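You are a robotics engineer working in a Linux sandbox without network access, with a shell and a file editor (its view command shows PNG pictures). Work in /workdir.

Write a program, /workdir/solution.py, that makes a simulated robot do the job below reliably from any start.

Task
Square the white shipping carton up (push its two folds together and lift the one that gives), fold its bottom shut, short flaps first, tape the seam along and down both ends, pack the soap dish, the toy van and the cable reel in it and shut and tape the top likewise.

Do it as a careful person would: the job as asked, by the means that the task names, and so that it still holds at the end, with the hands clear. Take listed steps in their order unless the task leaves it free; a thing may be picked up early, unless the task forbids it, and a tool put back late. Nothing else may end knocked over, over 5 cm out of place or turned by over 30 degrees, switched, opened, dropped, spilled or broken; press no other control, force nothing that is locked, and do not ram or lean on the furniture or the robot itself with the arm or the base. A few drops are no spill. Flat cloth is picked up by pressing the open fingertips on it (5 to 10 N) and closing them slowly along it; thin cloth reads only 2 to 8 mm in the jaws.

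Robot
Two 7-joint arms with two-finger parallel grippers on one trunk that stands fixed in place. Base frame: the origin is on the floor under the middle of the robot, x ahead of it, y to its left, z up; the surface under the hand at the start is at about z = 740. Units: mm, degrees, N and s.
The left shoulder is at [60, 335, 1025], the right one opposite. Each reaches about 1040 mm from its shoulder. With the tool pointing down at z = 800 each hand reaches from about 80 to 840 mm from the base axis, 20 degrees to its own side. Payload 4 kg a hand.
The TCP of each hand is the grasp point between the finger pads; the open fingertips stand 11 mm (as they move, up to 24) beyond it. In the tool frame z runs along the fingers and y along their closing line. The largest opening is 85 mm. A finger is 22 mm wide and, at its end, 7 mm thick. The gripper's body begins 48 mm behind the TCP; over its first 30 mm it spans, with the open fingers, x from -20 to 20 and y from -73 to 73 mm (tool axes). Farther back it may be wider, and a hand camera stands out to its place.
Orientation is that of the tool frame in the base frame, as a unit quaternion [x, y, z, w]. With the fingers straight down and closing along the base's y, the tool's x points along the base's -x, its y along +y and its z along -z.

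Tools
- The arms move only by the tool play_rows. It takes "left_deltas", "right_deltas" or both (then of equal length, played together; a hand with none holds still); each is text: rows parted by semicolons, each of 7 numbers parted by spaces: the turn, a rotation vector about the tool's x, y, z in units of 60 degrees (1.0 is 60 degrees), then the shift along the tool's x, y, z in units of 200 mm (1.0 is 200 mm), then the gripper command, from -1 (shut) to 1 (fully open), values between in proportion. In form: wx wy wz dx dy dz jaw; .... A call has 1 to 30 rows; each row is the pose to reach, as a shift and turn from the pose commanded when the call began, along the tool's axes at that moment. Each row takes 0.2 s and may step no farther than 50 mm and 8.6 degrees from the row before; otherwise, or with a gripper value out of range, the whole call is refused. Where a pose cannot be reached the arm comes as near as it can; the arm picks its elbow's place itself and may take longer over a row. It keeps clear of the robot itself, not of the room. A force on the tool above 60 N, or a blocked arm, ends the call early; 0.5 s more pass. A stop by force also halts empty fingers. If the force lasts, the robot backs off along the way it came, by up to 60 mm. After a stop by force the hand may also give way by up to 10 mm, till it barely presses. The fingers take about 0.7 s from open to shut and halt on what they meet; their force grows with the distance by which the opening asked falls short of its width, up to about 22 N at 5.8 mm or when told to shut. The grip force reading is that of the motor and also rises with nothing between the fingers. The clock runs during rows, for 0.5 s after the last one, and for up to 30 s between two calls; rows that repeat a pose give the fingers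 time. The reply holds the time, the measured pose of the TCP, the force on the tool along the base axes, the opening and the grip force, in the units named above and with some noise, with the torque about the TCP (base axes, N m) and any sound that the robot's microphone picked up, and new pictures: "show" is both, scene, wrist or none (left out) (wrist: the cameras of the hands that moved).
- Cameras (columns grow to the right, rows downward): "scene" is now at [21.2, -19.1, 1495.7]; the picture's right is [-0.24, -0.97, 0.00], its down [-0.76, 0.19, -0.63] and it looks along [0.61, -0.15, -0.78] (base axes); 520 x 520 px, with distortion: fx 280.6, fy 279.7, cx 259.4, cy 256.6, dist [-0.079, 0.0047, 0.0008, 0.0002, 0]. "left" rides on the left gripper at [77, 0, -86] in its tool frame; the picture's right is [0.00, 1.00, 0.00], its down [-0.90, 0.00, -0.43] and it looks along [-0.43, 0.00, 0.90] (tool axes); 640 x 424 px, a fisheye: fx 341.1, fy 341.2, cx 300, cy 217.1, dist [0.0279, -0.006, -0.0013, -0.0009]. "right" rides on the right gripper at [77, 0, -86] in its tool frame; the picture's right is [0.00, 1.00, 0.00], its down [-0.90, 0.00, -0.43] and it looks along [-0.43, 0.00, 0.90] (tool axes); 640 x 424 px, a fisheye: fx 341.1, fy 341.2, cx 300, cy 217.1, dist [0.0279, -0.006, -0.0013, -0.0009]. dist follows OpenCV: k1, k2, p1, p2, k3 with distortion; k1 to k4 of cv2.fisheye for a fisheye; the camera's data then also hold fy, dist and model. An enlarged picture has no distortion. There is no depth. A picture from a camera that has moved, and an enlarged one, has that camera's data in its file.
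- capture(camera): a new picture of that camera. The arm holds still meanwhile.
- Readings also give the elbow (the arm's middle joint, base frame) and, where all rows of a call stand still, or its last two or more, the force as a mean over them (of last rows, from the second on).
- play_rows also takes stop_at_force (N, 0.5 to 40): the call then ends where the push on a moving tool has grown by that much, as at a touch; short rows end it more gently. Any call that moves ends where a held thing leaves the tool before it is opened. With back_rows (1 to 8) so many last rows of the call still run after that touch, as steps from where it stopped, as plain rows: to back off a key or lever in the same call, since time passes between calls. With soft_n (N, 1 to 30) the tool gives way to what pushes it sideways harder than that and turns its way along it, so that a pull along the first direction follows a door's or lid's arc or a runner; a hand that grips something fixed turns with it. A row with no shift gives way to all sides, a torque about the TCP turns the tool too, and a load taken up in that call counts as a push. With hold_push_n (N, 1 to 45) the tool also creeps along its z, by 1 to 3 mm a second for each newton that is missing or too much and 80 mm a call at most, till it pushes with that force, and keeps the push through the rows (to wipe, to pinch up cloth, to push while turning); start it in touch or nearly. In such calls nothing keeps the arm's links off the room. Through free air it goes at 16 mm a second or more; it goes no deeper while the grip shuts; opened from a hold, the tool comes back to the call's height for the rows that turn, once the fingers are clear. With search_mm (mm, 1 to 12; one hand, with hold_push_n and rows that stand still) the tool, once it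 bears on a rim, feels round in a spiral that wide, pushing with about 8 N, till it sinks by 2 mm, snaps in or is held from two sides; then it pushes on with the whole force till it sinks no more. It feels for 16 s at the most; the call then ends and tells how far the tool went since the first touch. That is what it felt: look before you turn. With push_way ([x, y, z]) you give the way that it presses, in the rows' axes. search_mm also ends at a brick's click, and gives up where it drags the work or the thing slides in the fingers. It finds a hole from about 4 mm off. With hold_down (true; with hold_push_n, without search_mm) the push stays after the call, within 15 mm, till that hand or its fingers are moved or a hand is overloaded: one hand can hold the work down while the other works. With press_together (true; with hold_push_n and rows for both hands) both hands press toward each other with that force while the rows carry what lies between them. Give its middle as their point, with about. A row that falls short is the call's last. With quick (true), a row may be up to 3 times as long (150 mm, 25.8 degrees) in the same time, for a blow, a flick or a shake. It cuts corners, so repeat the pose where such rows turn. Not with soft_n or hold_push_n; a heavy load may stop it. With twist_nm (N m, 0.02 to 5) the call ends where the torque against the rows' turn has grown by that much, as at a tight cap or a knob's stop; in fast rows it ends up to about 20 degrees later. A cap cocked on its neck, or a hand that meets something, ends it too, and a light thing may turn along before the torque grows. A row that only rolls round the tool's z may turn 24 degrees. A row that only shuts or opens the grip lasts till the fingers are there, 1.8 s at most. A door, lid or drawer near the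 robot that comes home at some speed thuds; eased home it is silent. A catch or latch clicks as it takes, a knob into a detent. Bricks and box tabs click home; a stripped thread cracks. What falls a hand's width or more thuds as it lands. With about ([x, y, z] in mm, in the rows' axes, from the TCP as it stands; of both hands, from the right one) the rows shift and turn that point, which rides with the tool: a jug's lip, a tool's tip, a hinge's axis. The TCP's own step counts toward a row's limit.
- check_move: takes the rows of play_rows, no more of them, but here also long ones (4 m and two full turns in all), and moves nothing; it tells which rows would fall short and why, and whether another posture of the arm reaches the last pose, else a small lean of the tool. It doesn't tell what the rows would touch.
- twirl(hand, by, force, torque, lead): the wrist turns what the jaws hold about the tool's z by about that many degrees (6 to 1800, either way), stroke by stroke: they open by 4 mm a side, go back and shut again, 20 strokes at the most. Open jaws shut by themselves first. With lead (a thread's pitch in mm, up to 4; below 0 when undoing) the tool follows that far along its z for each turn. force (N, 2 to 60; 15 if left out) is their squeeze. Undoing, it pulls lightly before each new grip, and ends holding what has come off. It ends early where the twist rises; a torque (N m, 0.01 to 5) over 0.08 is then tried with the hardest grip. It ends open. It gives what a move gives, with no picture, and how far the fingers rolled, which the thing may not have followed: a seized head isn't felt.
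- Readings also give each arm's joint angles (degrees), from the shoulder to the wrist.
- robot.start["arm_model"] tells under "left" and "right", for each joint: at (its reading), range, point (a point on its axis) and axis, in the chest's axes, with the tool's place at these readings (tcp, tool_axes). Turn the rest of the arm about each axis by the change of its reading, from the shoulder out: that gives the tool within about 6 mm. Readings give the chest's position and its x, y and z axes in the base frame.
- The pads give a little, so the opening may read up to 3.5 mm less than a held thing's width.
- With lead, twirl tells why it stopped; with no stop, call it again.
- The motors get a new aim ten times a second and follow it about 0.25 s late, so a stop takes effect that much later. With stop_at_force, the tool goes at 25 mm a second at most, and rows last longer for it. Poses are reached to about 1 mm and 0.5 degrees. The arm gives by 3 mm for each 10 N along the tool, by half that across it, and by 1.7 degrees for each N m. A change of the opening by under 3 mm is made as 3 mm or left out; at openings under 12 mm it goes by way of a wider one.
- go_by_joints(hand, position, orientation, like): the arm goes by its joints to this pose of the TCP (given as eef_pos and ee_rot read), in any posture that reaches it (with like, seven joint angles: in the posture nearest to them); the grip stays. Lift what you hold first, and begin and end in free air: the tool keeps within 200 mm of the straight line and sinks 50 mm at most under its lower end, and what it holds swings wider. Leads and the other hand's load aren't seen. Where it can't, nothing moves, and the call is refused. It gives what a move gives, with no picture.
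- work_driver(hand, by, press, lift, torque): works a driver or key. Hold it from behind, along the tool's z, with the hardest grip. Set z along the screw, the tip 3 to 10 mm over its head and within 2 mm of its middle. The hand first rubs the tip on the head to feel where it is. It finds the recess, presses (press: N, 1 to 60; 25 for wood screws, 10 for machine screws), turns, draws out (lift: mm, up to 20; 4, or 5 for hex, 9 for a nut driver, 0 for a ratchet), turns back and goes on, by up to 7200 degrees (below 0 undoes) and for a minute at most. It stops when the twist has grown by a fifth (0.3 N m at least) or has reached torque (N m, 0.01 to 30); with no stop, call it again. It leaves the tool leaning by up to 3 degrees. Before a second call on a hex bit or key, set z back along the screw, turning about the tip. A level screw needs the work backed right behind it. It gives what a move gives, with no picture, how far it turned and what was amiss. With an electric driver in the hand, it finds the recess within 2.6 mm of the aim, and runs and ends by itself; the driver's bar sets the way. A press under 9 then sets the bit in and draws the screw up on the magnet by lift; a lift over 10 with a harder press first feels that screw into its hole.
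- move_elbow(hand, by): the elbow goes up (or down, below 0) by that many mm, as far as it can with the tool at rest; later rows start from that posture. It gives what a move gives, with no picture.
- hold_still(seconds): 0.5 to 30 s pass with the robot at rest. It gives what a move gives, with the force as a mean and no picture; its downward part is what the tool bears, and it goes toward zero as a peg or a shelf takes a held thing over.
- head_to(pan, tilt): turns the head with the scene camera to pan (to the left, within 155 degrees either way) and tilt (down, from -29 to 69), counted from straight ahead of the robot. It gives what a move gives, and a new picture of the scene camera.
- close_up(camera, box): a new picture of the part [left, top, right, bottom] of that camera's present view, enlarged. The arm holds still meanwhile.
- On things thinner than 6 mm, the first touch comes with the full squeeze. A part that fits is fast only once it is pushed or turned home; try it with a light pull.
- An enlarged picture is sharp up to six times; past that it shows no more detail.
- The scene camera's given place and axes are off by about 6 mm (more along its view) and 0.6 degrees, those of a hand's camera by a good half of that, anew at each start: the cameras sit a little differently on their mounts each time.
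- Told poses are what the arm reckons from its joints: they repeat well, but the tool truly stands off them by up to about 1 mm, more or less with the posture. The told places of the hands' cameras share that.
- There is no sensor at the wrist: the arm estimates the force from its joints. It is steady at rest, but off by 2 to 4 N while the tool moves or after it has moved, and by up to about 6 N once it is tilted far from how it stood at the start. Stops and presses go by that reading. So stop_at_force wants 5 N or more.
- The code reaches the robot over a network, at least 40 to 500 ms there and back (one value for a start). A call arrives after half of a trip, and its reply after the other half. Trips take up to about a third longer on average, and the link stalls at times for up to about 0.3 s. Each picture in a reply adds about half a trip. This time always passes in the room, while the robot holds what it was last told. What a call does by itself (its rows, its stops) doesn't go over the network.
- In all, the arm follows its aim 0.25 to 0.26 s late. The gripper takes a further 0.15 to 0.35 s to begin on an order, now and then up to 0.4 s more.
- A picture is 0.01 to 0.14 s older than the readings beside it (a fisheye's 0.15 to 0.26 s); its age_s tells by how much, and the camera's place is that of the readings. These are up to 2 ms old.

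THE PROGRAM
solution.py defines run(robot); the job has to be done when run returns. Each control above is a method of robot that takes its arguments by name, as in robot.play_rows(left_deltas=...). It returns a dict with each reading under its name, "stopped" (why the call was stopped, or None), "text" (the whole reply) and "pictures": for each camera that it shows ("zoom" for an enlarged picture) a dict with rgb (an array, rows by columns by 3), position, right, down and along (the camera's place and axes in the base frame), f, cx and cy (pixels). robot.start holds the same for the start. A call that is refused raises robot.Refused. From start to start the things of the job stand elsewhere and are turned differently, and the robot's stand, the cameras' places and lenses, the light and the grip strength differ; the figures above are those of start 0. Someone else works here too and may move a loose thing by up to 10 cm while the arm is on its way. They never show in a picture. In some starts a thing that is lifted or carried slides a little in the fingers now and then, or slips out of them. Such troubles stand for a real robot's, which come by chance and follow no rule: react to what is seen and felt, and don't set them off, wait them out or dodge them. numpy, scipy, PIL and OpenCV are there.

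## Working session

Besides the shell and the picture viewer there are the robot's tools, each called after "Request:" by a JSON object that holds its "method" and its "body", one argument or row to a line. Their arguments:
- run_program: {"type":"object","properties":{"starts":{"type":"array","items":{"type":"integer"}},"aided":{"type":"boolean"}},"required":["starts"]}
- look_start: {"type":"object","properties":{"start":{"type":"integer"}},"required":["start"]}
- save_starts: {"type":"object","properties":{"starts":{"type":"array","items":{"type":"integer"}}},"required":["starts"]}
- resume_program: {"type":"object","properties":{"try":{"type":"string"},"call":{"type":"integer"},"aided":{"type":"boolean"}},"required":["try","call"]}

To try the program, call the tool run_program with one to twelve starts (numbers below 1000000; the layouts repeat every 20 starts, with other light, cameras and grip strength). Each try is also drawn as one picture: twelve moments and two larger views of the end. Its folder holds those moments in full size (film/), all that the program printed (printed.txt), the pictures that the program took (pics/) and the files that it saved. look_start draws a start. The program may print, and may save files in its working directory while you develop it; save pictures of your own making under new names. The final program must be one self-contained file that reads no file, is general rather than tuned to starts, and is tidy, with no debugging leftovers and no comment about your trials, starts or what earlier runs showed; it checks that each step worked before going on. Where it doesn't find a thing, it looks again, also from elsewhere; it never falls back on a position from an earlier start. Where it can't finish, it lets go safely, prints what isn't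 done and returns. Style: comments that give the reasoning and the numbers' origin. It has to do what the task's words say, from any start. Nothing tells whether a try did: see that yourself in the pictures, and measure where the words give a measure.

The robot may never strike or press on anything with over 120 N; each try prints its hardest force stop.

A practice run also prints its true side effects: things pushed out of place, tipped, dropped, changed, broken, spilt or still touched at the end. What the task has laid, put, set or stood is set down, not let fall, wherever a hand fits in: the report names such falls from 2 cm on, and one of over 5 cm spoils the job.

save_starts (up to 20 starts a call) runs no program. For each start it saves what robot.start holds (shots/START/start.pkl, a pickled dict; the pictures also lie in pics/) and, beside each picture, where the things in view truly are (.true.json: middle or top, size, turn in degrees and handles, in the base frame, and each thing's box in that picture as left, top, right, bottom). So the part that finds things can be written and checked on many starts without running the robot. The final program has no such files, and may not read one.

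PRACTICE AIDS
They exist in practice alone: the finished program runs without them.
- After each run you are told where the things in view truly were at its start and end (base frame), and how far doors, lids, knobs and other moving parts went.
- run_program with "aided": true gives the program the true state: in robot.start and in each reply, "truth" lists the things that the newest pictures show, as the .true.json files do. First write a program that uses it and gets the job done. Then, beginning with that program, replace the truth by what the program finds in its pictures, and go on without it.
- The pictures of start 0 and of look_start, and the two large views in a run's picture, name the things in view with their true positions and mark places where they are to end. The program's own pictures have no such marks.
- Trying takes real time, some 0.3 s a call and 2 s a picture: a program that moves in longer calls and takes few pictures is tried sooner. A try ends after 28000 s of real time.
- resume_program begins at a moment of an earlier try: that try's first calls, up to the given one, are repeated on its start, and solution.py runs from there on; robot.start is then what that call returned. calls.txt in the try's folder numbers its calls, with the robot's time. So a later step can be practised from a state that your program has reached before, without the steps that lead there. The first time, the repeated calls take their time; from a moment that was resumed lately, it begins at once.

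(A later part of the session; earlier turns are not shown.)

```bash
cd /workdir; ls; wc -l src/*.py; cat dev/build.sh; awk 'length>100 {print FILENAME": "FNR": "length}' src/*.py
```

```text
__pycache__
dev
pics
runs
shots
solution.py
src
start0
   74 src/a_geom.py
  173 src/b_things.py
  156 src/c_vision.py
  285 src/d_motion.py
   64 src/e_scene.py
  316 src/f_carton.py
  373 src/g_tape.py
  172 src/h_pack.py
   89 src/i_job.py
 1702 total
#!/bin/bash
# build.sh [final] | build.sh [extra python lines...]
cd /workdir; cat src/?_*.py > /tmp/final.py
if [ "$1" = final ]; then cp /tmp/final.py solution.py; else cat /tmp/final.py dev/hooks.py > solution.py; for l in "$@"; do if [ -f "$l" ]; then cat "$l"; else echo "$l"; fi >> solution.py; done; fi
python3 -m py_compile solution.py && wc -l /tmp/final.py
```

```bash
cd /workdir; cat src/g_tape.py
```

```text
# ---------------------------------------------------------------- taping

ROLLER = vec(141.5, -50.5, 0)   # its axle, in the gun's frame
ROLLER_RADIUS = 12
HANDLE = vec(-40, -17, 3)       # where the fingers close, just behind the roll
# Held there, the gun can turn nose down in the jaws till its handle rests against the hand.
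# It is worked like that: it is steady, and it keeps the wrist away from the shoulder.
SEATED, SEATED_AT = 38, vec(-52, -17, -5)
GUN_HIGH = HIGH + 120           # the drooping nose hangs that far under the fingertips
# How far the held gun gives at its roller, in mm/N: along the handle, and across it.
GIVE = vec(1 / 1.5, 1 / 0.38)
# A face of the carton: the way to press on it (along the seam, upward), the force, and the
# step in mm by which to feel for it. Tape takes from 4 N on; 8 N on a wall open the jaws.
Face = namedtuple("Face", "way force step")
FIRST_WALL = Face(vec(1, 0), 5.2, 2)
SEAM = Face(vec(0, -1), 6.5, 1.5)
LAST_WALL = Face(vec(-1, 0), 5.2, 2)


def hand_on_gun(droop):
    """The TCP and the tool's axes in the gun's frame, at a droop of its nose."""
    share = np.clip(droop / SEATED, 0, 1)
    return HANDLE + share * (SEATED_AT - HANDLE), turn_by(-droop * Y) @ tool_axes(-Z, -X)


def on_gun(place, grip, height=0, opening=0, droop=0, lean=0, camera=-1):
    """The left hand at a point of a gun that lies at a place; with a droop, only the nose is
    on the table. The hand leans toward the nose, and has its camera on that side (1) or not."""
    origin, along, across = table_frame(place)
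    nose = vec(150, 0, -GUN_HALF)
    offset = turn_by(droop * Y) @ (grip - nose) + (nose[0], 0, height)
    axes = turn_by(lean * across) @ tool_axes(-Z, camera * along)
    return {"left": Pose(origin + offset @ [along, across, Z], axes, opening)}


def come_down(hands, pose):
    """Gently, from above the carton's height. Returns whether the hand met something."""
    hands.travel(all_moved(pose, 190 * Z))
    return hands.go(pose, stop_at_force=12)


def take_handle(hands, pose):
    if come_down(hands, pose) or not 18 < hands.grip("left", 0) < 26:       # it reads 22
        hands.grip("left", pose["left"].opening)
        raise Trouble("the tape gun's handle was not caught")
    hands.laden.add("left")


class GunRescue:
    """Brings a gun that has slipped from the hand back to its place, hub up."""

    LANE = vec(410, 455, 90)    # left of the carton, where the gun has room to be turned

    def __init__(self, hands, scene):
        self.hands, self.scene, self.gun = hands, scene, FallenGun()

    def bring_to(self, home):
        """Looks, does what the gun needs next, and looks again."""
        def off(spot):
            return np.linalg.norm(spot[:2] - place[:2])

        for _ in range(10):
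            seen = self.scene.approach(self.gun, self.scene.find(self.gun, vec(470, 380, 0), 400),
                                       lambda at: looking_at("left", at[0] + 40, at[1]))
            place = vec(*self.gun.points(vec(0, 0, 0), seen)[:2], seen[2])
            goal, side = (self.LANE, -1) if self.gun.turned(seen) else (home, 1)
            if self.gun.turned(seen) % 180:
                self.topple(seen)
            elif min(off(self.LANE), off(home)) > 70:
                self.slide(seen, 2 * GUN_HALF, vec(*(self.LANE - place)[:2], 0))
            elif off(goal) > 25 or abs(wrap(place[2] - goal[2])) > 10:
                self.drag(place, goal, vec(-85, -17 * side, 0))
            elif goal is self.LANE:
                self.turn_over(place)
            else:
                return
        raise Trouble("the tape gun does not come to lie hub up")

    @staticmethod
    def within_reach(place, grip, mean_heading):
        """Near the table's edge and far out the hand has to lean, for its wrist's sake.
        Its camera takes the side that faces away from the shoulder."""
        lean = min(sorted(range(-40, 41, 5), key=abs),
                   key=lambda lean: strain("left", on_gun(place, grip, lean=lean)["left"], 280))
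        outward = heading(mean_heading) @ (table_frame(place)[0] - SHOULDER["left"])
        return {"lean": lean, "camera": 1 if outward > 0 else -1}

    def lead(self, grasp, *stations):
        """Takes the handle, leads it through some stations, and lets go."""
        take_handle(self.hands, grasp)
        try:
            self.hands.go(*stations, stop_at_force=25)
        finally:
            self.hands.laden.discard("left")
            self.hands.grip("left", 55)
            self.hands.retreat()

    def slide(self, seen, height, shift):
        """Beside the carton or the leaflet there is no room for the open hand. So a shut
        one presses on top of the roll and draws it along, leaning the way that it goes."""
        def finger(point):
            return min((tips_at(point, leaning(unit(shift), lean, camera), edge=1)
                        for lean in (25, 15, 5)), key=lambda pose: strain("left", pose, 290))

        hands, top = self.hands, vec(*seen[:2], TABLE + height)
        camera = heading(camera_side("left", top, heading_of(shift)))
        met = come_down(hands, {"left": finger(top - 20 * Z)})
        higher = hands.aim["left"].position[2] - finger(top).position[2]
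        if not met or higher > 15:
            raise Trouble("the fingers did not come down on the tape gun's roll")
        pressed = top + Z * (higher - 7)        # about 11 N
        hands.go(20, {"left": finger(pressed)})
        hands.go({"left": finger(pressed + shift)}, stop_at_force=25)
        hands.retreat()

    def topple(self, seen):
        """A push from the side would only shove it along. Drawn sideways by its top, with
        the finger's force adding to the table's friction, it falls toward the lane."""
        across = table_frame(seen)[2]
        side = np.sign((self.LANE + (40, 0, 0) - seen[:3])[:2] @ across[:2]) or 1
        self.slide(seen, 2 * ROLL_RADIUS, 80 * side * across - 15 * Z)

    def drag(self, place, goal, grip):
        """Over the table: to the lane, round about the gun's middle, and on to the goal."""
        turns = place[2] + np.linspace(0, wrap(goal[2] - place[2]), 12)
        how = self.within_reach(place, grip, turns.mean())
        way = [place, *(vec(*self.LANE[:2], turn) for turn in turns), goal]
        self.lead(on_gun(place, grip, 0, 55, **how),
                  *(on_gun(spot, grip, 3, **how) for spot in way), on_gun(goal, grip, **how))

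    def turn_over(self, place):
        """End over end. Held by the handle's end, the gun is swung down and 25 degrees past
        upright. With its nose on the table it then turns in the jaws as it is laid down."""
        def at(droop, lean, height=0):
            return on_gun(self.LANE + (0, 0, 180), vec(-125, -17, 0), height, 0, droop, lean, 1)

        grasp = on_gun(place, vec(-125, 17, -1))
        arc = [at(droop, np.interp(droop, (5, 55), (0, -115))) for droop in range(75, -1, -5)]
        self.lead(on_gun(place, vec(-125, 17, -1), 0, 55), all_moved(grasp, 150 * Z),
                  at(75, 0, 35), at(75, -115, 35), *arc)


class HeldGun(Thing):
    """The gun in a hand. Its place is (x, y, droop, z), with x, y and z counted from where
    that droop would put it: they take up the camera's error and any slide in the jaws."""

    def __init__(self, hand):
        super().__init__(GUN.name, GUN.colour, GUN.shape, range(-24, 31, 6))
        self.hand = hand

    def points(self, points, droop):
        tcp, axes = hand_on_gun(droop)
        return self.hand.position + (points - tcp) @ axes @ self.hand.axes.T

    def solids(self, place):
        return [self.points(solid - GUN_HALF * Z, place[2]) + place[[0, 1, 3]]
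                for solid in self.shape]


class TapeGun:
    """The left hand works the gun while the right hand holds the flaps down."""

    # Above the carton and side-on to the head, with the gun's nose toward the right hand.
    SHOWN = Pose(vec(380, 120, 1150), tool_axes(-Z, heading(105)), 0)

    def __init__(self, hands, scene, carton):
        self.hands, self.scene, self.carton = hands, scene, carton
        self.home = None        # where it belongs
        self.at_home = True
        self.droop, self.jaws = 0, 0
        self.free = None        # the force reading with the roller out of touch
        self.felt = vec(0, 0)   # how much farther the carton is felt: along the seam and the gun
        self.strips = 0         # laid on the present seam

    # ------------------------------------------------------------ taking it, putting it back

    @staticmethod
    def grasp_pose(place, height=0, opening=55, droop=0):
        return on_gun(place, hand_on_gun(droop)[0], height, opening, droop)

    def fetch(self):
        hands, self.at_home = self.hands, False
        self.home = self.scene.approach(GUN, self.home, lambda at: self.grasp_pose(at, 190, 85))
        take_handle(hands, self.grasp_pose(self.home))
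        self.droop = SEATED
        hands.go(75, self.grasp_pose(self.home, 150, 0))

    def seat(self):
        """A weak grip lets the gun droop by its own weight. Else the right hand presses on
        the roll's side till the handle meets the left hand. A gun that has slid down in the
        jaws droops farther by itself, and less under that finger."""
        hands, held, nose = self.hands, HeldGun(self.SHOWN), -self.SHOWN.axes[:, 0]

        def finger(droop, gap=0):
            point = held.points(vec(75, 9.5, 28 + gap), droop)
            return {"right": tips_at(point, leaning(nose, 30, nose))}

        for force in (6, 8, 10, None):
            hands.travel({"left": self.SHOWN}, GUN_HIGH)
            seen = locate(self.scene.overview(), held, vec(0, 0, 20, 0), 30)
            if seen is None:
                raise Trouble("the tape gun is not to be seen in the hand")
            self.droop, self.jaws = seen[2], hands.pose("left").opening
            if abs(self.droop - SEATED) < 3.7:
                return
            if force and self.droop < SEATED:
                hands.travel(finger(self.droop, 30), self.SHOWN.position[2] + 60)
                hands.go(*(finger(droop) for droop in np.linspace(self.droop, SEATED + 8, 8)),
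                         stop_at_force=force)
                hands.go(finger(SEATED, 50))
        raise Trouble("the tape gun has slid in the jaws")

    def put_back(self):
        """Nose first, and then down round the nose till the gun lies flat."""
        hands = self.hands
        hands.unwind("left", GUN_HIGH)      # taping leaves the wrist turned over
        hands.travel(self.grasp_pose(self.home, 25, 0, self.droop), HIGH + 60)
        hands.go(*(self.grasp_pose(self.home, 0, 0, droop)
                   for droop in np.linspace(self.droop, 0, 7)), stop_at_force=20)
        hands.laden.discard("left")
        self.at_home = True
        hands.grip("left", 55)
        hands.go(self.grasp_pose(self.home, 120))

    def recover(self):
        """After a mishap, with both hands free: it may have slipped out and lie anywhere."""
        if not self.at_home:
            GunRescue(self.hands, self.scene).bring_to(self.home)
            self.at_home = True

    # ------------------------------------------------------------ laying tape

    def roller_at(self, u, z, pitch, push=(0, 0)):
        """The pose that puts the roller on the seam's line, u along it from the middle and
        z above the shut flaps. The gun points up by pitch from the way along the seam.
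        Push is the force that the roller is to press with, along the seam and upward."""
        centre, along, across = self.carton.frame()
        c, s = cos_sin(pitch)
        gun = np.column_stack([along * c + Z * s, along * s - Z * c, across])
        force = along * push[0] + Z * push[1]
        roller = (centre + along * (u + self.felt[0]) + Z * (SHUT + z) + gun[:, 0] * self.felt[1]
                  + gun[:, :2] @ (GIVE * (force @ gun[:, :2])))
        tcp, axes = hand_on_gun(self.droop)
        return {"left": Pose(roller + gun @ (tcp - ROLLER), gun @ axes, 0)}

    def holder_at(self, u, z, aside=0, opening=70, place=None):
        """The right hand's fingertips, one on each long flap."""
        centre, along, across = self.carton.frame(place)
        point = centre + along * u + Z * (SHUT + z) - across * aside
        return {"right": tips_at(point, tool_axes(-Z, along), opening)}

    def hold_down(self, u):
        """13 mm of overtravel gives 15 N, which shuts the flaps and pins the carton."""
        self.hands.go(self.holder_at(u, 50, opening=60), 80, self.holder_at(u, 5, opening=60),
                      30, self.holder_at(u, -13, opening=60))
        if not 4 < self.hands.held_back("right")[2] < 16:
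            raise Trouble("the flaps do not lie flat under the hand")

    def pressing(self, face):
        way = face.way @ [self.carton.frame()[1], Z]
        return (self.free - self.hands.read("left", "force")) @ way

    def roll(self, face, spots, landing=True):
        """Rolls over spots 20 mm apart. Tape comes off the roll with a rip at about each.

        Till that is heard the roller goes in step by step, but to little more than its
        force, and not so far that the gun prises the jaws open. When it lands on a face it
        begins eight steps short, and allows for the force reading's error.
        """
        hands, deeper = self.hands, face.step * face.way * (1, -1)
        if landing:
            self.free = hands.read("left", "force")
            self.felt = self.felt - 8 * deeper
        for number, spot in enumerate(spots):
            most = face.force + (2.5 if landing and number == 0 else 0.5)
            since = len(hands.heard)
            for steps in range(22):
                hands.go(30, self.roller_at(*spot, face.way * face.force))
                if np.linalg.norm(hands.read("left", "force") - self.free) > 22:
                    raise Trouble("the roller is caught on an edge")
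                if "rip" in hands.heard[since:]:
                    self.felt = self.felt + deeper * (steps > 0)
                    break
                if self.pressing(face) > most or hands.pose("left").opening > self.jaws + 1.5:
                    self.felt = self.felt - deeper * (steps > 0)
                    break
                self.felt = self.felt + deeper
            else:
                raise Trouble("the roller does not meet the carton")

    def cut(self, u, z, since):
        """Raising the handle brings the blade down on the tape, which parts with a snap."""
        for pitch in (-140, -132, -126, -121, -116, -111):
            if "snap" in self.hands.heard[since:] or self.pressing(LAST_WALL) > 12:
                break
            self.hands.go(30, self.roller_at(u, z, pitch, (-3, 0)))
        return "snap" in self.hands.heard[since:]

    def lay_strip(self):
        """One strip: up the right end wall, along the seam and down the left end wall.

        The gun's handle keeps away from the holding hand: it stands at -80 degrees at first
        and at -149 in the end, 20 degrees short of where the blade touches. The roller
        would catch on the card's edges, so it passes them without touching.
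        """
        hands, at, carton = self.hands, self.roller_at, self.carton
        wall, top = END + CARD + ROLLER_RADIUS, ROLLER_RADIUS
        self.felt, begun = vec(0, 0), len(hands.heard)
        hands.travel(at(-wall - 22, 60, -82), GUN_HIGH)
        carton.approach(lambda place: self.holder_at(68, 130, opening=85, place=place))
        self.hold_down(68)
        hands.go(100, at(-wall - 22, 60, -82), at(-wall - 22, -50, -80))
        self.roll(FIRST_WALL, [(-wall, z, -80) for z in (-50, -30, -11)])
        hands.go(30, at(-wall - 4, -11, -80), at(-wall - 4, 14, -80), at(-110, 28, -75),
                 at(-90, 28, -70))
        self.roll(SEAM, [(u, top, -70) for u in (-90, -70, -50, -30)])
        carton.shape = Box(carton.shape.centre, 90, 90)
        # The tape now holds the flaps. The right hand goes round the gun, to its other side.
        hands.go(60, self.holder_at(68, 10), 200, self.holder_at(68, 60),
                 self.holder_at(68, 60, 135), self.holder_at(-70, 60, 135))
        self.roll(SEAM, [(u, top, -74 - 0.6 * (u + 20)) for u in range(-10, 71, 20)], False)
        hands.go(self.holder_at(-70, 60))
        self.hold_down(-70)
        self.roll(SEAM, [(90, top, -130)], False)
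        hands.go(40, at(98, 20, -135), at(wall, 20, -142), at(wall + 14, 5, -149),
                 at(wall + 14, -13, -149))
        since = len(hands.heard)
        self.roll(LAST_WALL, [(wall, z, -149) for z in (-13, -31, -50)])
        parted = self.cut(wall, -52, since)
        hands.go(60, at(wall + 30, -52, -125), 150, at(wall + 40, 70, -115))
        hands.go(60, self.holder_at(-70, 10), 200, self.holder_at(-70, 80))
        if "snap" in hands.heard[begun:since]:
            raise Trouble("the tape tore on the way")
        self.strips += 1
        if not parted:
            raise Trouble("the tape was not cut")

    def is_taped(self):
        """Looks at the brown strip from both ends. It is laid 60 mm down each wall; after
        a second strip, over half of that will do."""
        def stance(place):
            return {hand: moved(pose, 60 * Z)._replace(opening=85)
                    for hand, pose in carton.flap_poses(place, True, 0, 30).items()}

        def taped(view, us, zs):
            """A fit to that one view takes out the error of its camera."""
            centre, along, across = carton.frame(refine([view], carton.shape, carton.place)[0])
            lines = [centre + block(us, (aside,), SHUT + vec(*zs)) @ [along, across, Z]
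                     for aside in (-10, 0, 10)]
            return (view.sample("brown", np.array(lines)) > 0.5).any(axis=0)

        carton = self.carton
        carton.place = self.scene.approach(carton.shape, carton.place, stance)
        depths = (-15, -35, -57) if self.strips == 1 else (-15, -35)
        ends = [taped(view, [side * (END + CARD)], depths)
                for view, side in zip(self.scene.views, (1, -1))]
        seam = [taped(view, range(-90, 91, 20), [0]) for view in self.scene.views]
        return np.all(ends) and np.any(seam, axis=0).all()

    def tape(self):
        """A mishap after the strip was laid doesn't call for another one."""
        if not (self.strips and self.is_taped()):
            self.hands.park(*HANDS)
            self.fetch()
            self.seat()
            self.lay_strip()
            self.hands.park("right")
            self.put_back()
            self.hands.park("left")
            if not self.is_taped():
                raise Trouble("the tape does not cover the seam and both ends")
        self.strips = 0
```

```bash
cd /workdir; dev/build.sh final; cp solution.py /tmp/final_059.py; grep -n "print\|open(\|pickle\|truth" solution.py; cat src/i_job.py
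```

```text
1702 /tmp/final.py
1689:                print(f"Trouble: {trouble}")
1700:            print("Not done: " + "; ".join(name for name, _, _ in steps[number:]) + ".")
1702:    print("The carton is packed, and shut and taped at both ends.")
# ---------------------------------------------------------------- the job

class Job:
    def __init__(self, robot):
        self.hands = Hands(robot)
        self.scene = Scene(self.hands)
        self.carton = Carton(self.hands, self.scene)
        self.gun = TapeGun(self.hands, self.scene, self.carton)
        self.packer = Packer(self.hands, self.scene, self.carton)
        self.berths = {}

    def survey(self):
        """Finds the things, and bare table to work on."""
        def seen_or_found(thing, guess):
            place = locate([view], thing, guess, 280)
            return self.scene.find(thing, guess) if place is None else place

        # The guesses only centre the search: the gun is on the left, the goods on the right.
        flat = self.carton.place = self.scene.find(self.carton.shape, vec(420, 150, 90, 2))
        view, = self.hands.look("scene")
        self.gun.home = seen_or_found(GUN, vec(460, 420, 0))
        self.packer.places = {thing: seen_or_found(thing, vec(500, -250, 0)) for thing in PACKING}
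        # Turning needs the wrists 260 mm from the shoulders, and the carton square to them.
        x, y = free_spot(view, flat, (455, 105), (455, 465), range(55, 136, 10), (80, 130, 150))
        self.berths["square"] = vec(x, y, 90)
        # For taping it stands aslant. Straighter, the gun's handle would meet the right arm;
        # more aslant, the left wrist would meet its shoulder. The gun needs room behind.
        x, y = free_spot(view, flat, (410, 60), range(390, 451, 10), range(40, 131, 10),
                         (100, 200, 120))
        self.berths["aslant"] = vec(x, y, np.interp(y, (60, 130), (42, 49)))

    def steps(self):
        """Each step's name, the berth at which the carton stands for it, and its action."""
        def shut_and_tape(end):
            return [(f"fold the short {end} flaps", "square", carton.fold_short_flaps),
                    (f"fold the long {end} flaps", "aslant", carton.shut_long_flaps),
                    (f"tape the {end}", "aslant", self.gun.tape)]

        carton, turn = self.carton, self.carton.quarter_turn
        return [("find the things", None, self.survey),
                ("square the carton", None, carton.square),
                ("stand it bottom up", "square", partial(turn, Box(OPEN, 0, 0), away=True)),
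                *shut_and_tape("bottom"),
                ("lay it down", "square", partial(turn, Lying(SHUT), away=False)),
                ("stand it top up", "square", partial(turn, Box(SHUT, 0, 0), away=False)),
                ("spread the top flaps", "square", carton.spread_long_flaps),
                *((f"pack the {thing.name}", "square", partial(self.packer.pack, thing))
                  for thing in PACKING),
                *shut_and_tape("top"),
                ("take the hands away", None, partial(self.hands.park, *HANDS))]

    def free_hands(self):
        """After a mishap: draws the hands back, puts back what they hold, and parks them."""
        hands, self.carton.berth = self.hands, None
        hands.laden = {hand for hand in hands.laden if hands.grip(hand, 0) > 10}
        hands.retreat()
        if "right" in hands.laden:
            self.packer.put_back()
        hands.park("right")
        if "left" in hands.laden:
            self.gun.put_back()
        hands.park("left")

    def attempt(self, berth, action):
        """Tries a step up to eight times. Returns whether it worked."""
        for failures in range(8):
            try:
                if failures:
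                    self.free_hands()
                    self.gun.recover()
                if berth:
                    self.carton.bring_to(self.berths[berth])
                action()
                return True
            except Trouble as trouble:
                print(f"Trouble: {trouble}")
        return False


def run(robot):
    job = Job(robot)
    steps = job.steps()
    for number, (_, berth, action) in enumerate(steps):
        if not job.attempt(berth, action):
            with suppress(Trouble):
                job.free_hands()
            print("Not done: " + "; ".join(name for name, _, _ in steps[number:]) + ".")
            return
    print("The carton is packed, and shut and taped at both ends.")
```

Request:
{"method": "run_program", "body": {
  "starts": [96,97,98,99,100,101,102,103,104,105,106,107],
  "aided": false
}}

```text
start 96: the program ran to its end; ended at 1269 s after 506 calls; force stops 0; side effects: none; picture: runs/059_start96/film.png
truly, at the start (base frame, mm): soap dish middle [348.0, -179.0, 760.0], turned 53.0 degrees; white shipping carton inside top [327.0, 172.0, 813.0], turned -88.0 degrees; toy van middle [416.0, -229.0, 767.0], turned 53.0 degrees; cable reel middle [477.0, -274.0, 764.0], turned 53.0 degrees; blue tape gun middle [422.0, 373.0, 769.0], turned -5.0 degrees; white shipping carton left top flap middle [453.0, 207.0, 748.0], turned to 0.0 degrees (shut 90.0, open 0.0); white shipping carton front top flap middle [458.0, 177.0, 742.0], turned to 0.0 degrees (shut 90.0, open 0.0); white shipping carton left wall middle [370.0, 204.0, 748.0], turned to 2.0 degrees (shut 90.0, open 0.0); white shipping carton left bottom flap middle [288.0, 201.0, 748.0], turned to 0.0 degrees (shut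 90.0, open 0.0); picking board middle [416.0, -229.0, 744.0], turned 53.0 degrees; white shipping carton front bottom flap middle [285.0, 171.0, 742.0], turned to 0.0 degrees (shut 90.0, open 0.0); carton leaflet middle [684.0, 45.0, 873.0], turned -89.0 degrees; white shipping carton back top flap middle [463.0, 38.0, 751.0], turned to 0.0 degrees (shut 90.0, open 0.0); white shipping carton back wall middle [377.0, 34.0, 751.0], turned to 178.0 degrees (shut 90.0, open 0.0); white shipping carton back bottom flap middle [291.0, 31.0, 751.0], turned to 0.0 degrees (shut 90.0, open 0.0)
truly, at the end (base frame, mm): white shipping carton middle [442.0, -1.0, 792.0], turned -139.0 degrees; blue tape gun middle [424.0, 372.0, 769.0], turned -4.0 degrees; white shipping carton left top flap middle [443.0, 93.0, 839.0], turned to 90.3 degrees (shut 90.0, open 0.0); picking board middle [416.0, -229.0, 744.0], turned 53.0 degrees; white shipping carton back top flap middle [367.0, 76.0, 843.0], turned to 90.3 degrees (shut 90.0, open 0.0)
truly, parts that move: white shipping carton left top flap turns from 90 (shut) to 0 (open) degrees: 0 at the start, 0 to 149.4 on the way, 90.3 at the end; white shipping carton front top flap turns from 90 (shut) to 0 (open) degrees: 0 at the start, -76.7 to 90.4 on the way, 90.3 at the end; white shipping carton left wall turns from 90 (shut) to 0 (open) degrees: 2 at the start, 2 to 135 on the way, 87.3 at the end; white shipping carton left bottom flap turns from 90 (shut) to 0 (open) degrees: 0 at the start, 0 to 150.9 on the way, 89.7 at the end; white shipping carton front bottom flap turns from 90 (shut) to 0 (open) degrees: 0 at the start, 0 to 90.4 on the way, 90.2 at the end; white shipping carton back top flap turns from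 90 (shut) to 0 (open) degrees: 0 at the start, -72.5 to 90.3 on the way, 90.3 at the end; white shipping carton back wall turns from 90 (shut) to 0 (open) degrees: 178 at the start, 45 to 178 on the way, 92.7 at the end; white shipping carton back bottom flap turns from 90 (shut) to 0 (open) degrees: 0 at the start, 0 to 90.4 on the way, 90.2 at the end
Trouble: stopped (left hand): the held thing left the tool; the commanded pose is now the measured one
The carton is packed, and shut and taped at both ends.

start 97: the program ran to its end; ended at 1186 s after 509 calls; force stops 0; side effects: none; picture: runs/059_start97/film.png
truly, at the start (base frame, mm): white shipping carton middle [360.0, 245.0, 742.0], turned -90.0 degrees; soap dish middle [473.0, -66.0, 760.0], turned 6.0 degrees; white shipping carton inside top [315.0, 245.0, 813.0], turned -90.0 degrees; toy van middle [482.0, -151.0, 767.0], turned 6.0 degrees; cable reel middle [490.0, -226.0, 764.0], turned 6.0 degrees; blue tape gun middle [451.0, 530.0, 769.0], turned -8.0 degrees; white shipping carton left top flap middle [442.0, 275.0, 748.0], turned to 0.0 degrees (shut 90.0, open 0.0); white shipping carton front top flap middle [446.0, 245.0, 742.0], turned to 0.0 degrees (shut 90.0, open 0.0); white shipping carton left wall middle [360.0, 275.0, 748.0], turned to 2.0 degrees (shut 90.0, open 0.0); white shipping carton back wall middle [360.0, 105.0, 751.0], turned to 178.0 degrees (shut 90.0, open 0.0); picking board middle [482.0, -151.0, 744.0], turned 6.0 degrees; white shipping carton back top flap middle [446.0, 105.0, 751.0], turned to 0.0 degrees (shut 90.0, open 0.0); white shipping carton left bottom flap middle [278.0, 275.0, 748.0], turned to 0.0 degrees (shut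 90.0, open 0.0); white shipping carton back bottom flap middle [273.0, 105.0, 751.0], turned to 0.0 degrees (shut 90.0, open 0.0); white shipping carton front bottom flap middle [274.0, 245.0, 742.0], turned to 0.0 degrees (shut 90.0, open 0.0); carton leaflet middle [708.0, 77.0, 873.0], turned -92.0 degrees
truly, at the end (base frame, mm): white shipping carton middle [468.0, 51.0, 792.0], turned -136.0 degrees; white shipping carton left top flap middle [464.0, 145.0, 839.0], turned to 90.0 degrees (shut 90.0, open 0.0); white shipping carton back top flap middle [389.0, 124.0, 843.0], turned to 90.3 degrees (shut 90.0, open 0.0); blue tape gun middle [454.0, 531.0, 769.0], turned -7.0 degrees; white shipping carton left wall middle [489.0, 171.0, 792.0], turned to 87.5 degrees (shut 90.0, open 0.0); white shipping carton back wall middle [364.0, 150.0, 792.0], turned to 92.5 degrees (shut 90.0, open 0.0); white shipping carton front top flap middle [443.0, 77.0, 843.0], turned to 90.3 degrees (shut 90.0, open 0.0)
truly, parts that move: white shipping carton left top flap turns from 90 (shut) to 0 (open) degrees: 0 at the start, 0 to 149 on the way, 90 at the end; white shipping carton front top flap turns from 90 (shut) to 0 (open) degrees: 0 at the start, -76 to 90.3 on the way, 90.3 at the end; white shipping carton left wall turns from 90 (shut) to 0 (open) degrees: 2 at the start, 2 to 135 on the way, 87.5 at the end; white shipping carton back wall turns from 90 (shut) to 0 (open) degrees: 178 at the start, 45 to 178 on the way, 92.5 at the end; white shipping carton back top flap turns from 90 (shut) to 0 (open) degrees: 0 at the start, -73.3 to 90.3 on the way, 90.3 at the end; white shipping carton left bottom flap turns from 90 (shut) to 0 (open) degrees: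 0 at the start, 0 to 150.2 on the way, 89.7 at the end; white shipping carton back bottom flap turns from 90 (shut) to 0 (open) degrees: 0 at the start, 0 to 90.4 on the way, 90 at the end; white shipping carton front bottom flap turns from 90 (shut) to 0 (open) degrees: 0 at the start, 0 to 90.4 on the way, 90.2 at the end
Trouble: stopped in row 4 (right hand): the held thing left the tool; the commanded pose is now the measured one
Trouble: stopped (left hand): the held thing left the tool; the commanded pose is now the measured one
The carton is packed, and shut and taped at both ends.

start 98: the program ran to its end; ended at 1195 s after 548 calls; force stops 0; side effects: none; picture: runs/059_start98/film.png
truly, at the start (base frame, mm): soap dish middle [522.0, -303.0, 760.0], turned 94.0 degrees; white shipping carton inside top [375.0, 133.0, 813.0], turned -102.0 degrees; toy van middle [607.0, -297.0, 767.0], turned 94.0 degrees; cable reel middle [681.0, -292.0, 764.0], turned 94.0 degrees; white shipping carton left wall middle [425.0, 153.0, 748.0], turned to 2.0 degrees (shut 90.0, open 0.0); white shipping carton left top flap middle [505.0, 136.0, 748.0], turned to 0.0 degrees (shut 90.0, open 0.0); white shipping carton front top flap middle [503.0, 106.0, 742.0], turned to 0.0 degrees (shut 90.0, open 0.0); white shipping carton left bottom flap middle [344.0, 170.0, 748.0], turned to 0.0 degrees (shut 90.0, open 0.0); picking board middle [607.0, -297.0, 744.0], turned 94.0 degrees; white shipping carton front bottom flap middle [334.0, 142.0, 742.0], turned to 0.0 degrees (shut 90.0, open 0.0); white shipping carton right top flap middle [464.0, -60.0, 744.0], turned to -0.0 degrees (shut 90.0, open 0.0); white shipping carton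 back wall middle [389.0, -13.0, 751.0], turned to 178.0 degrees (shut 90.0, open 0.0); white shipping carton back top flap middle [474.0, -31.0, 751.0], turned to 0.0 degrees (shut 90.0, open 0.0); white shipping carton back bottom flap middle [305.0, 5.0, 751.0], turned to 0.0 degrees (shut 90.0, open 0.0); blue tape gun middle [476.0, 334.0, 769.0], turned -4.0 degrees; white shipping carton right wall middle [383.0, -43.0, 744.0], turned to 2.0 degrees (shut 90.0, open 0.0)
truly, at the end (base frame, mm): white shipping carton middle [463.0, 11.0, 792.0], turned -139.0 degrees; blue tape gun middle [479.0, 332.0, 769.0], turned -2.0 degrees; white shipping carton left top flap middle [464.0, 105.0, 839.0], turned to 90.1 degrees (shut 90.0, open 0.0); white shipping carton back top flap middle [387.0, 87.0, 843.0], turned to 90.3 degrees (shut 90.0, open 0.0)
truly, parts that move: white shipping carton left wall turns from 90 (shut) to 0 (open) degrees: 2 at the start, 2 to 135 on the way, 87.2 at the end; white shipping carton left top flap turns from 90 (shut) to 0 (open) degrees: 0 at the start, 0 to 147.7 on the way, 90.1 at the end; white shipping carton front top flap turns from 90 (shut) to 0 (open) degrees: 0 at the start, -75.3 to 90.4 on the way, 90.3 at the end; white shipping carton left bottom flap turns from 90 (shut) to 0 (open) degrees: 0 at the start, 0 to 146.5 on the way, 89.7 at the end; white shipping carton front bottom flap turns from 90 (shut) to 0 (open) degrees: 0 at the start, 0 to 90.3 on the way, 90.1 at the end; white shipping carton right top flap turns from 90 (shut) to 0 (open) degrees: -0 at the start, -0.8 to 150.6 on the way, 90.9 at the end; white shipping carton back wall turns from 90 (shut) to 0 (open) degrees: 178 at the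 start, 45 to 178 on the way, 92.8 at the end; white shipping carton back top flap turns from 90 (shut) to 0 (open) degrees: 0 at the start, -72.2 to 90.4 on the way, 90.3 at the end
Trouble: the tape does not cover the seam and both ends
The carton is packed, and shut and taped at both ends.

start 99: the program ran to its end; ended at 2019 s after 859 calls; force stops 3, the hardest at 74 N; side effects: none; picture: runs/059_start99/film.png
truly, at the start (base frame, mm): soap dish middle [510.0, -323.0, 760.0], turned -102.0 degrees; white shipping carton inside top [324.0, 112.0, 813.0], turned -86.0 degrees; toy van middle [427.0, -305.0, 767.0], turned -102.0 degrees; cable reel middle [353.0, -290.0, 764.0], turned -102.0 degrees; white shipping carton left top flap middle [449.0, 152.0, 748.0], turned to 0.0 degrees (shut 90.0, open 0.0); white shipping carton front top flap middle [455.0, 122.0, 742.0], turned to 0.0 degrees (shut 90.0, open 0.0); white shipping carton back top flap middle [466.0, -18.0, 751.0], turned to 0.0 degrees (shut 90.0, open 0.0); white shipping carton left wall middle [367.0, 145.0, 748.0], turned to 2.0 degrees (shut 90.0, open 0.0); carton leaflet middle [752.0, -8.0, 873.0], turned -70.0 degrees; picking board middle [427.0, -305.0, 744.0], turned -102.0 degrees; white shipping carton right top flap middle [464.0, -48.0, 744.0], turned to -0.0 degrees (shut 90.0, open 0.0); white shipping carton back wall middle [379.0, -24.0, 751.0], turned to 178.0 degrees (shut 90.0, open 0.0); white shipping carton right wall middle [382.0, -54.0, 744.0], turned to 2.0 degrees (shut 90.0, open 0.0); white shipping carton left bottom flap middle [284.0, 139.0, 748.0], turned to 0.0 degrees (shut 90.0, open 0.0); white shipping carton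 front bottom flap middle [283.0, 109.0, 742.0], turned to 0.0 degrees (shut 90.0, open 0.0); blue tape gun middle [428.0, 390.0, 769.0], turned 14.0 degrees
truly, at the end (base frame, mm): white shipping carton middle [442.0, 7.0, 792.0], turned -139.0 degrees; blue tape gun middle [419.0, 390.0, 769.0], turned 15.0 degrees; picking board middle [427.0, -305.0, 744.0], turned -102.0 degrees; white shipping carton left top flap middle [444.0, 102.0, 839.0], turned to 90.0 degrees (shut 90.0, open 0.0); white shipping carton back top flap middle [367.0, 85.0, 843.0], turned to 90.3 degrees (shut 90.0, open 0.0)
truly, parts that move: white shipping carton left top flap turns from 90 (shut) to 0 (open) degrees: 0 at the start, -0.5 to 148.8 on the way, 90 at the end; white shipping carton front top flap turns from 90 (shut) to 0 (open) degrees: 0 at the start, -75.2 to 90.4 on the way, 90.3 at the end; white shipping carton back top flap turns from 90 (shut) to 0 (open) degrees: 0 at the start, -72.9 to 90.3 on the way, 90.3 at the end; white shipping carton left wall turns from 90 (shut) to 0 (open) degrees: 2 at the start, 2 to 135 on the way, 87.6 at the end; white shipping carton right top flap turns from 90 (shut) to 0 (open) degrees: -0 at the start, -0.7 to 147.1 on the way, 90.1 at the end; white shipping carton back wall turns from 90 (shut) to 0 (open) degrees: 178 at the start, 45 to 178 on the way, 92.4 at the end; white shipping carton right wall turns from 90 (shut) to 0 (open) degrees: 2 at the start, 2 to 135 on the way, 87.6 at the end; white shipping carton left bottom flap turns from 90 (shut) to 0 (open) degrees: 0 at the start, 0 to 151 on the way, 89.7 at the end
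Trouble: the tape gun has slid in the jaws
Trouble: stopped (left hand): the held thing left the tool; the commanded pose is now the measured one
Trouble: stopped in row 2 (left hand): the force on the tool passed its limit at 61 N (the readings are from after the stop); the commanded pose is now the measured one
Trouble: stopped in row 1 (left hand): the force on the tool passed its limit at 74 N (the readings are from after the stop); the commanded pose is now the measured one
Trouble: stopped in row 1 (left hand): the force on the tool passed its limit at 60 N (the readings are from after the stop); the commanded pose is now the measured one
Trouble: the toy van was not caught
Trouble: something is in the toy van's way
Trouble: stopped (left hand): the held thing left the tool; the commanded pose is now the measured one
The carton is packed, and shut and taped at both ends.

start 100: the program ran to its end; ended at 841 s after 413 calls; force stops 0; side effects: none; picture: runs/059_start100/film.png
truly, at the start (base frame, mm): soap dish middle [538.0, -370.0, 760.0], turned -170.0 degrees; white shipping carton inside top [429.0, 131.0, 813.0], turned -89.0 degrees; toy van middle [523.0, -286.0, 767.0], turned -170.0 degrees; cable reel middle [510.0, -212.0, 764.0], turned -170.0 degrees; white shipping carton left wall middle [473.0, 162.0, 748.0], turned to 2.0 degrees (shut 90.0, open 0.0); white shipping carton left top flap middle [555.0, 164.0, 748.0], turned to 0.0 degrees (shut 90.0, open 0.0); blue tape gun middle [515.0, 356.0, 769.0], turned 11.0 degrees; picking board middle [523.0, -286.0, 744.0], turned -170.0 degrees; white shipping carton left bottom flap middle [390.0, 160.0, 748.0], turned to 0.0 degrees (shut 90.0, open 0.0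); white shipping carton front top flap middle [560.0, 134.0, 742.0], turned to 0.0 degrees (shut 90.0, open 0.0); white shipping carton front bottom flap middle [387.0, 130.0, 742.0], turned to 0.0 degrees (shut 90.0, open 0.0); white shipping carton right wall middle [477.0, -38.0, 744.0], turned to 2.0 degrees (shut 90.0, open 0.0); white shipping carton back wall middle [476.0, -8.0, 751.0], turned to 178.0 degrees (shut 90.0, open 0.0); white shipping carton back top flap middle [563.0, -6.0, 751.0], turned to 0.0 degrees (shut 90.0, open 0.0); white shipping carton right bottom flap middle [395.0, -40.0, 744.0], turned to -0.0 degrees (shut 90.0, open 0.0); white shipping carton back bottom flap middle [390.0, -10.0, 751.0], turned to 0.0 degrees (shut 90.0, open 0.0)
truly, at the end (base frame, mm): white shipping carton middle [481.0, 10.0, 792.0], turned -138.0 degrees; blue tape gun middle [517.0, 357.0, 769.0], turned 11.0 degrees; white shipping carton left top flap middle [481.0, 104.0, 839.0], turned to 90.0 degrees (shut 90.0, open 0.0); white shipping carton back top flap middle [404.0, 86.0, 843.0], turned to 90.3 degrees (shut 90.0, open 0.0); picking board middle [523.0, -286.0, 744.0], turned -170.0 degrees
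truly, parts that move: white shipping carton left wall turns from 90 (shut) to 0 (open) degrees: 2 at the start, 2 to 135 on the way, 87.3 at the end; white shipping carton left top flap turns from 90 (shut) to 0 (open) degrees: 0 at the start, -0.8 to 146.7 on the way, 90 at the end; white shipping carton left bottom flap turns from 90 (shut) to 0 (open) degrees: 0 at the start, 0 to 153.9 on the way, 89.7 at the end; white shipping carton front top flap turns from 90 (shut) to 0 (open) degrees: 0 at the start, -76.1 to 90.3 on the way, 90.3 at the end; white shipping carton front bottom flap turns from 90 (shut) to 0 (open) degrees: 0 at the start, 0 to 90.4 on the way, 90.2 at the end; white shipping carton right wall turns from 90 (shut) to 0 (open) degrees: 2 at the start, 2 to 135 on the way, 87.3 at the end; white shipping carton back wall turns from 90 (shut) to 0 (open) degrees: 178 at the start, 45 to 178 on the way, 92.7 at the end; white shipping carton back top flap turns from 90 (shut) to 0 (open) degrees: 0 at the start, -73.4 to 90.3 on the way, 90.3 at the end
The carton is packed, and shut and taped at both ends.

start 101: the program ran to its end; ended at 1180 s after 517 calls; force stops 0; side effects: none; picture: runs/059_start101/film.png
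truly, at the start (base frame, mm): soap dish middle [546.0, -283.0, 760.0], turned -121.0 degrees; white shipping carton inside top [341.0, 153.0, 813.0], turned -91.0 degrees; toy van middle [473.0, -239.0, 767.0], turned -121.0 degrees; cable reel middle [409.0, -201.0, 764.0], turned -121.0 degrees; white shipping carton left top flap middle [469.0, 181.0, 748.0], turned to 0.0 degrees (shut 90.0, open 0.0); white shipping carton front top flap middle [472.0, 151.0, 742.0], turned to 0.0 degrees (shut 90.0, open 0.0); white shipping carton left wall middle [386.0, 183.0, 748.0], turned to 2.0 degrees (shut 90.0, open 0.0); picking board middle [473.0, -239.0, 744.0], turned -121.0 degrees; carton leaflet middle [765.0, 146.0, 873.0], turned -83.0 degrees; white shipping carton back top flap middle [469.0, 11.0, 751.0], turned to 0.0 degrees (shut 90.0, open 0.0); white shipping carton right top flap middle [464.0, -19.0, 744.0], turned to -0.0 degrees (shut 90.0, open 0.0); white shipping carton back wall middle [382.0, 13.0, 751.0], turned to 178.0 degrees (shut 90.0, open 0.0); white shipping carton left bottom flap middle [304.0, 184.0, 748.0], turned to 0.0 degrees (shut 90.0, open 0.0); white shipping carton front bottom flap middle [299.0, 154.0, 742.0], turned to 0.0 degrees (shut 90.0, open 0.0); white shipping carton right wall middle [382.0, -18.0, 744.0], turned to 2.0 degrees (shut 90.0, open 0.0); blue tape gun middle [447.0, 439.0, 769.0], turned -6.0 degrees
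truly, at the end (base frame, mm): white shipping carton middle [463.0, 11.0, 792.0], turned -139.0 degrees; blue tape gun middle [454.0, 435.0, 769.0], turned -5.0 degrees; white shipping carton left top flap middle [463.0, 105.0, 839.0], turned to 90.3 degrees (shut 90.0, open 0.0); white shipping carton back top flap middle [386.0, 87.0, 843.0], turned to 90.3 degrees (shut 90.0, open 0.0); picking board middle [473.0, -239.0, 744.0], turned -121.0 degrees
truly, parts that move: white shipping carton left top flap turns from 90 (shut) to 0 (open) degrees: 0 at the start, -0.8 to 146.6 on the way, 90.3 at the end; white shipping carton front top flap turns from 90 (shut) to 0 (open) degrees: 0 at the start, -76 to 90.4 on the way, 90.3 at the end; white shipping carton left wall turns from 90 (shut) to 0 (open) degrees: 2 at the start, 2 to 135 on the way, 87.2 at the end; white shipping carton back top flap turns from 90 (shut) to 0 (open) degrees: 0 at the start, -73.6 to 90.4 on the way, 90.3 at the end; white shipping carton right top flap turns from 90 (shut) to 0 (open) degrees: -0 at the start, -0.8 to 150.7 on the way, 91.1 at the end; white shipping carton back wall turns from 90 (shut) to 0 (open) degrees: 178 at the start, 45 to 178 on the way, 92.8 at the end; white shipping carton left bottom flap turns from 90 (shut) to 0 (open) degrees: 0 at the start, 0 to 146.9 on the way, 89.7 at the end; white shipping carton front bottom flap turns from 90 (shut) to 0 (open) degrees: 0 at the start, 0 to 90.3 on the way, 90.1 at the end
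Trouble: the tape does not cover the seam and both ends
The carton is packed, and shut and taped at both ends.

start 102: the program ran to its end; ended at 775 s after 375 calls; force stops 0; side effects: none; picture: runs/059_start102/film.png
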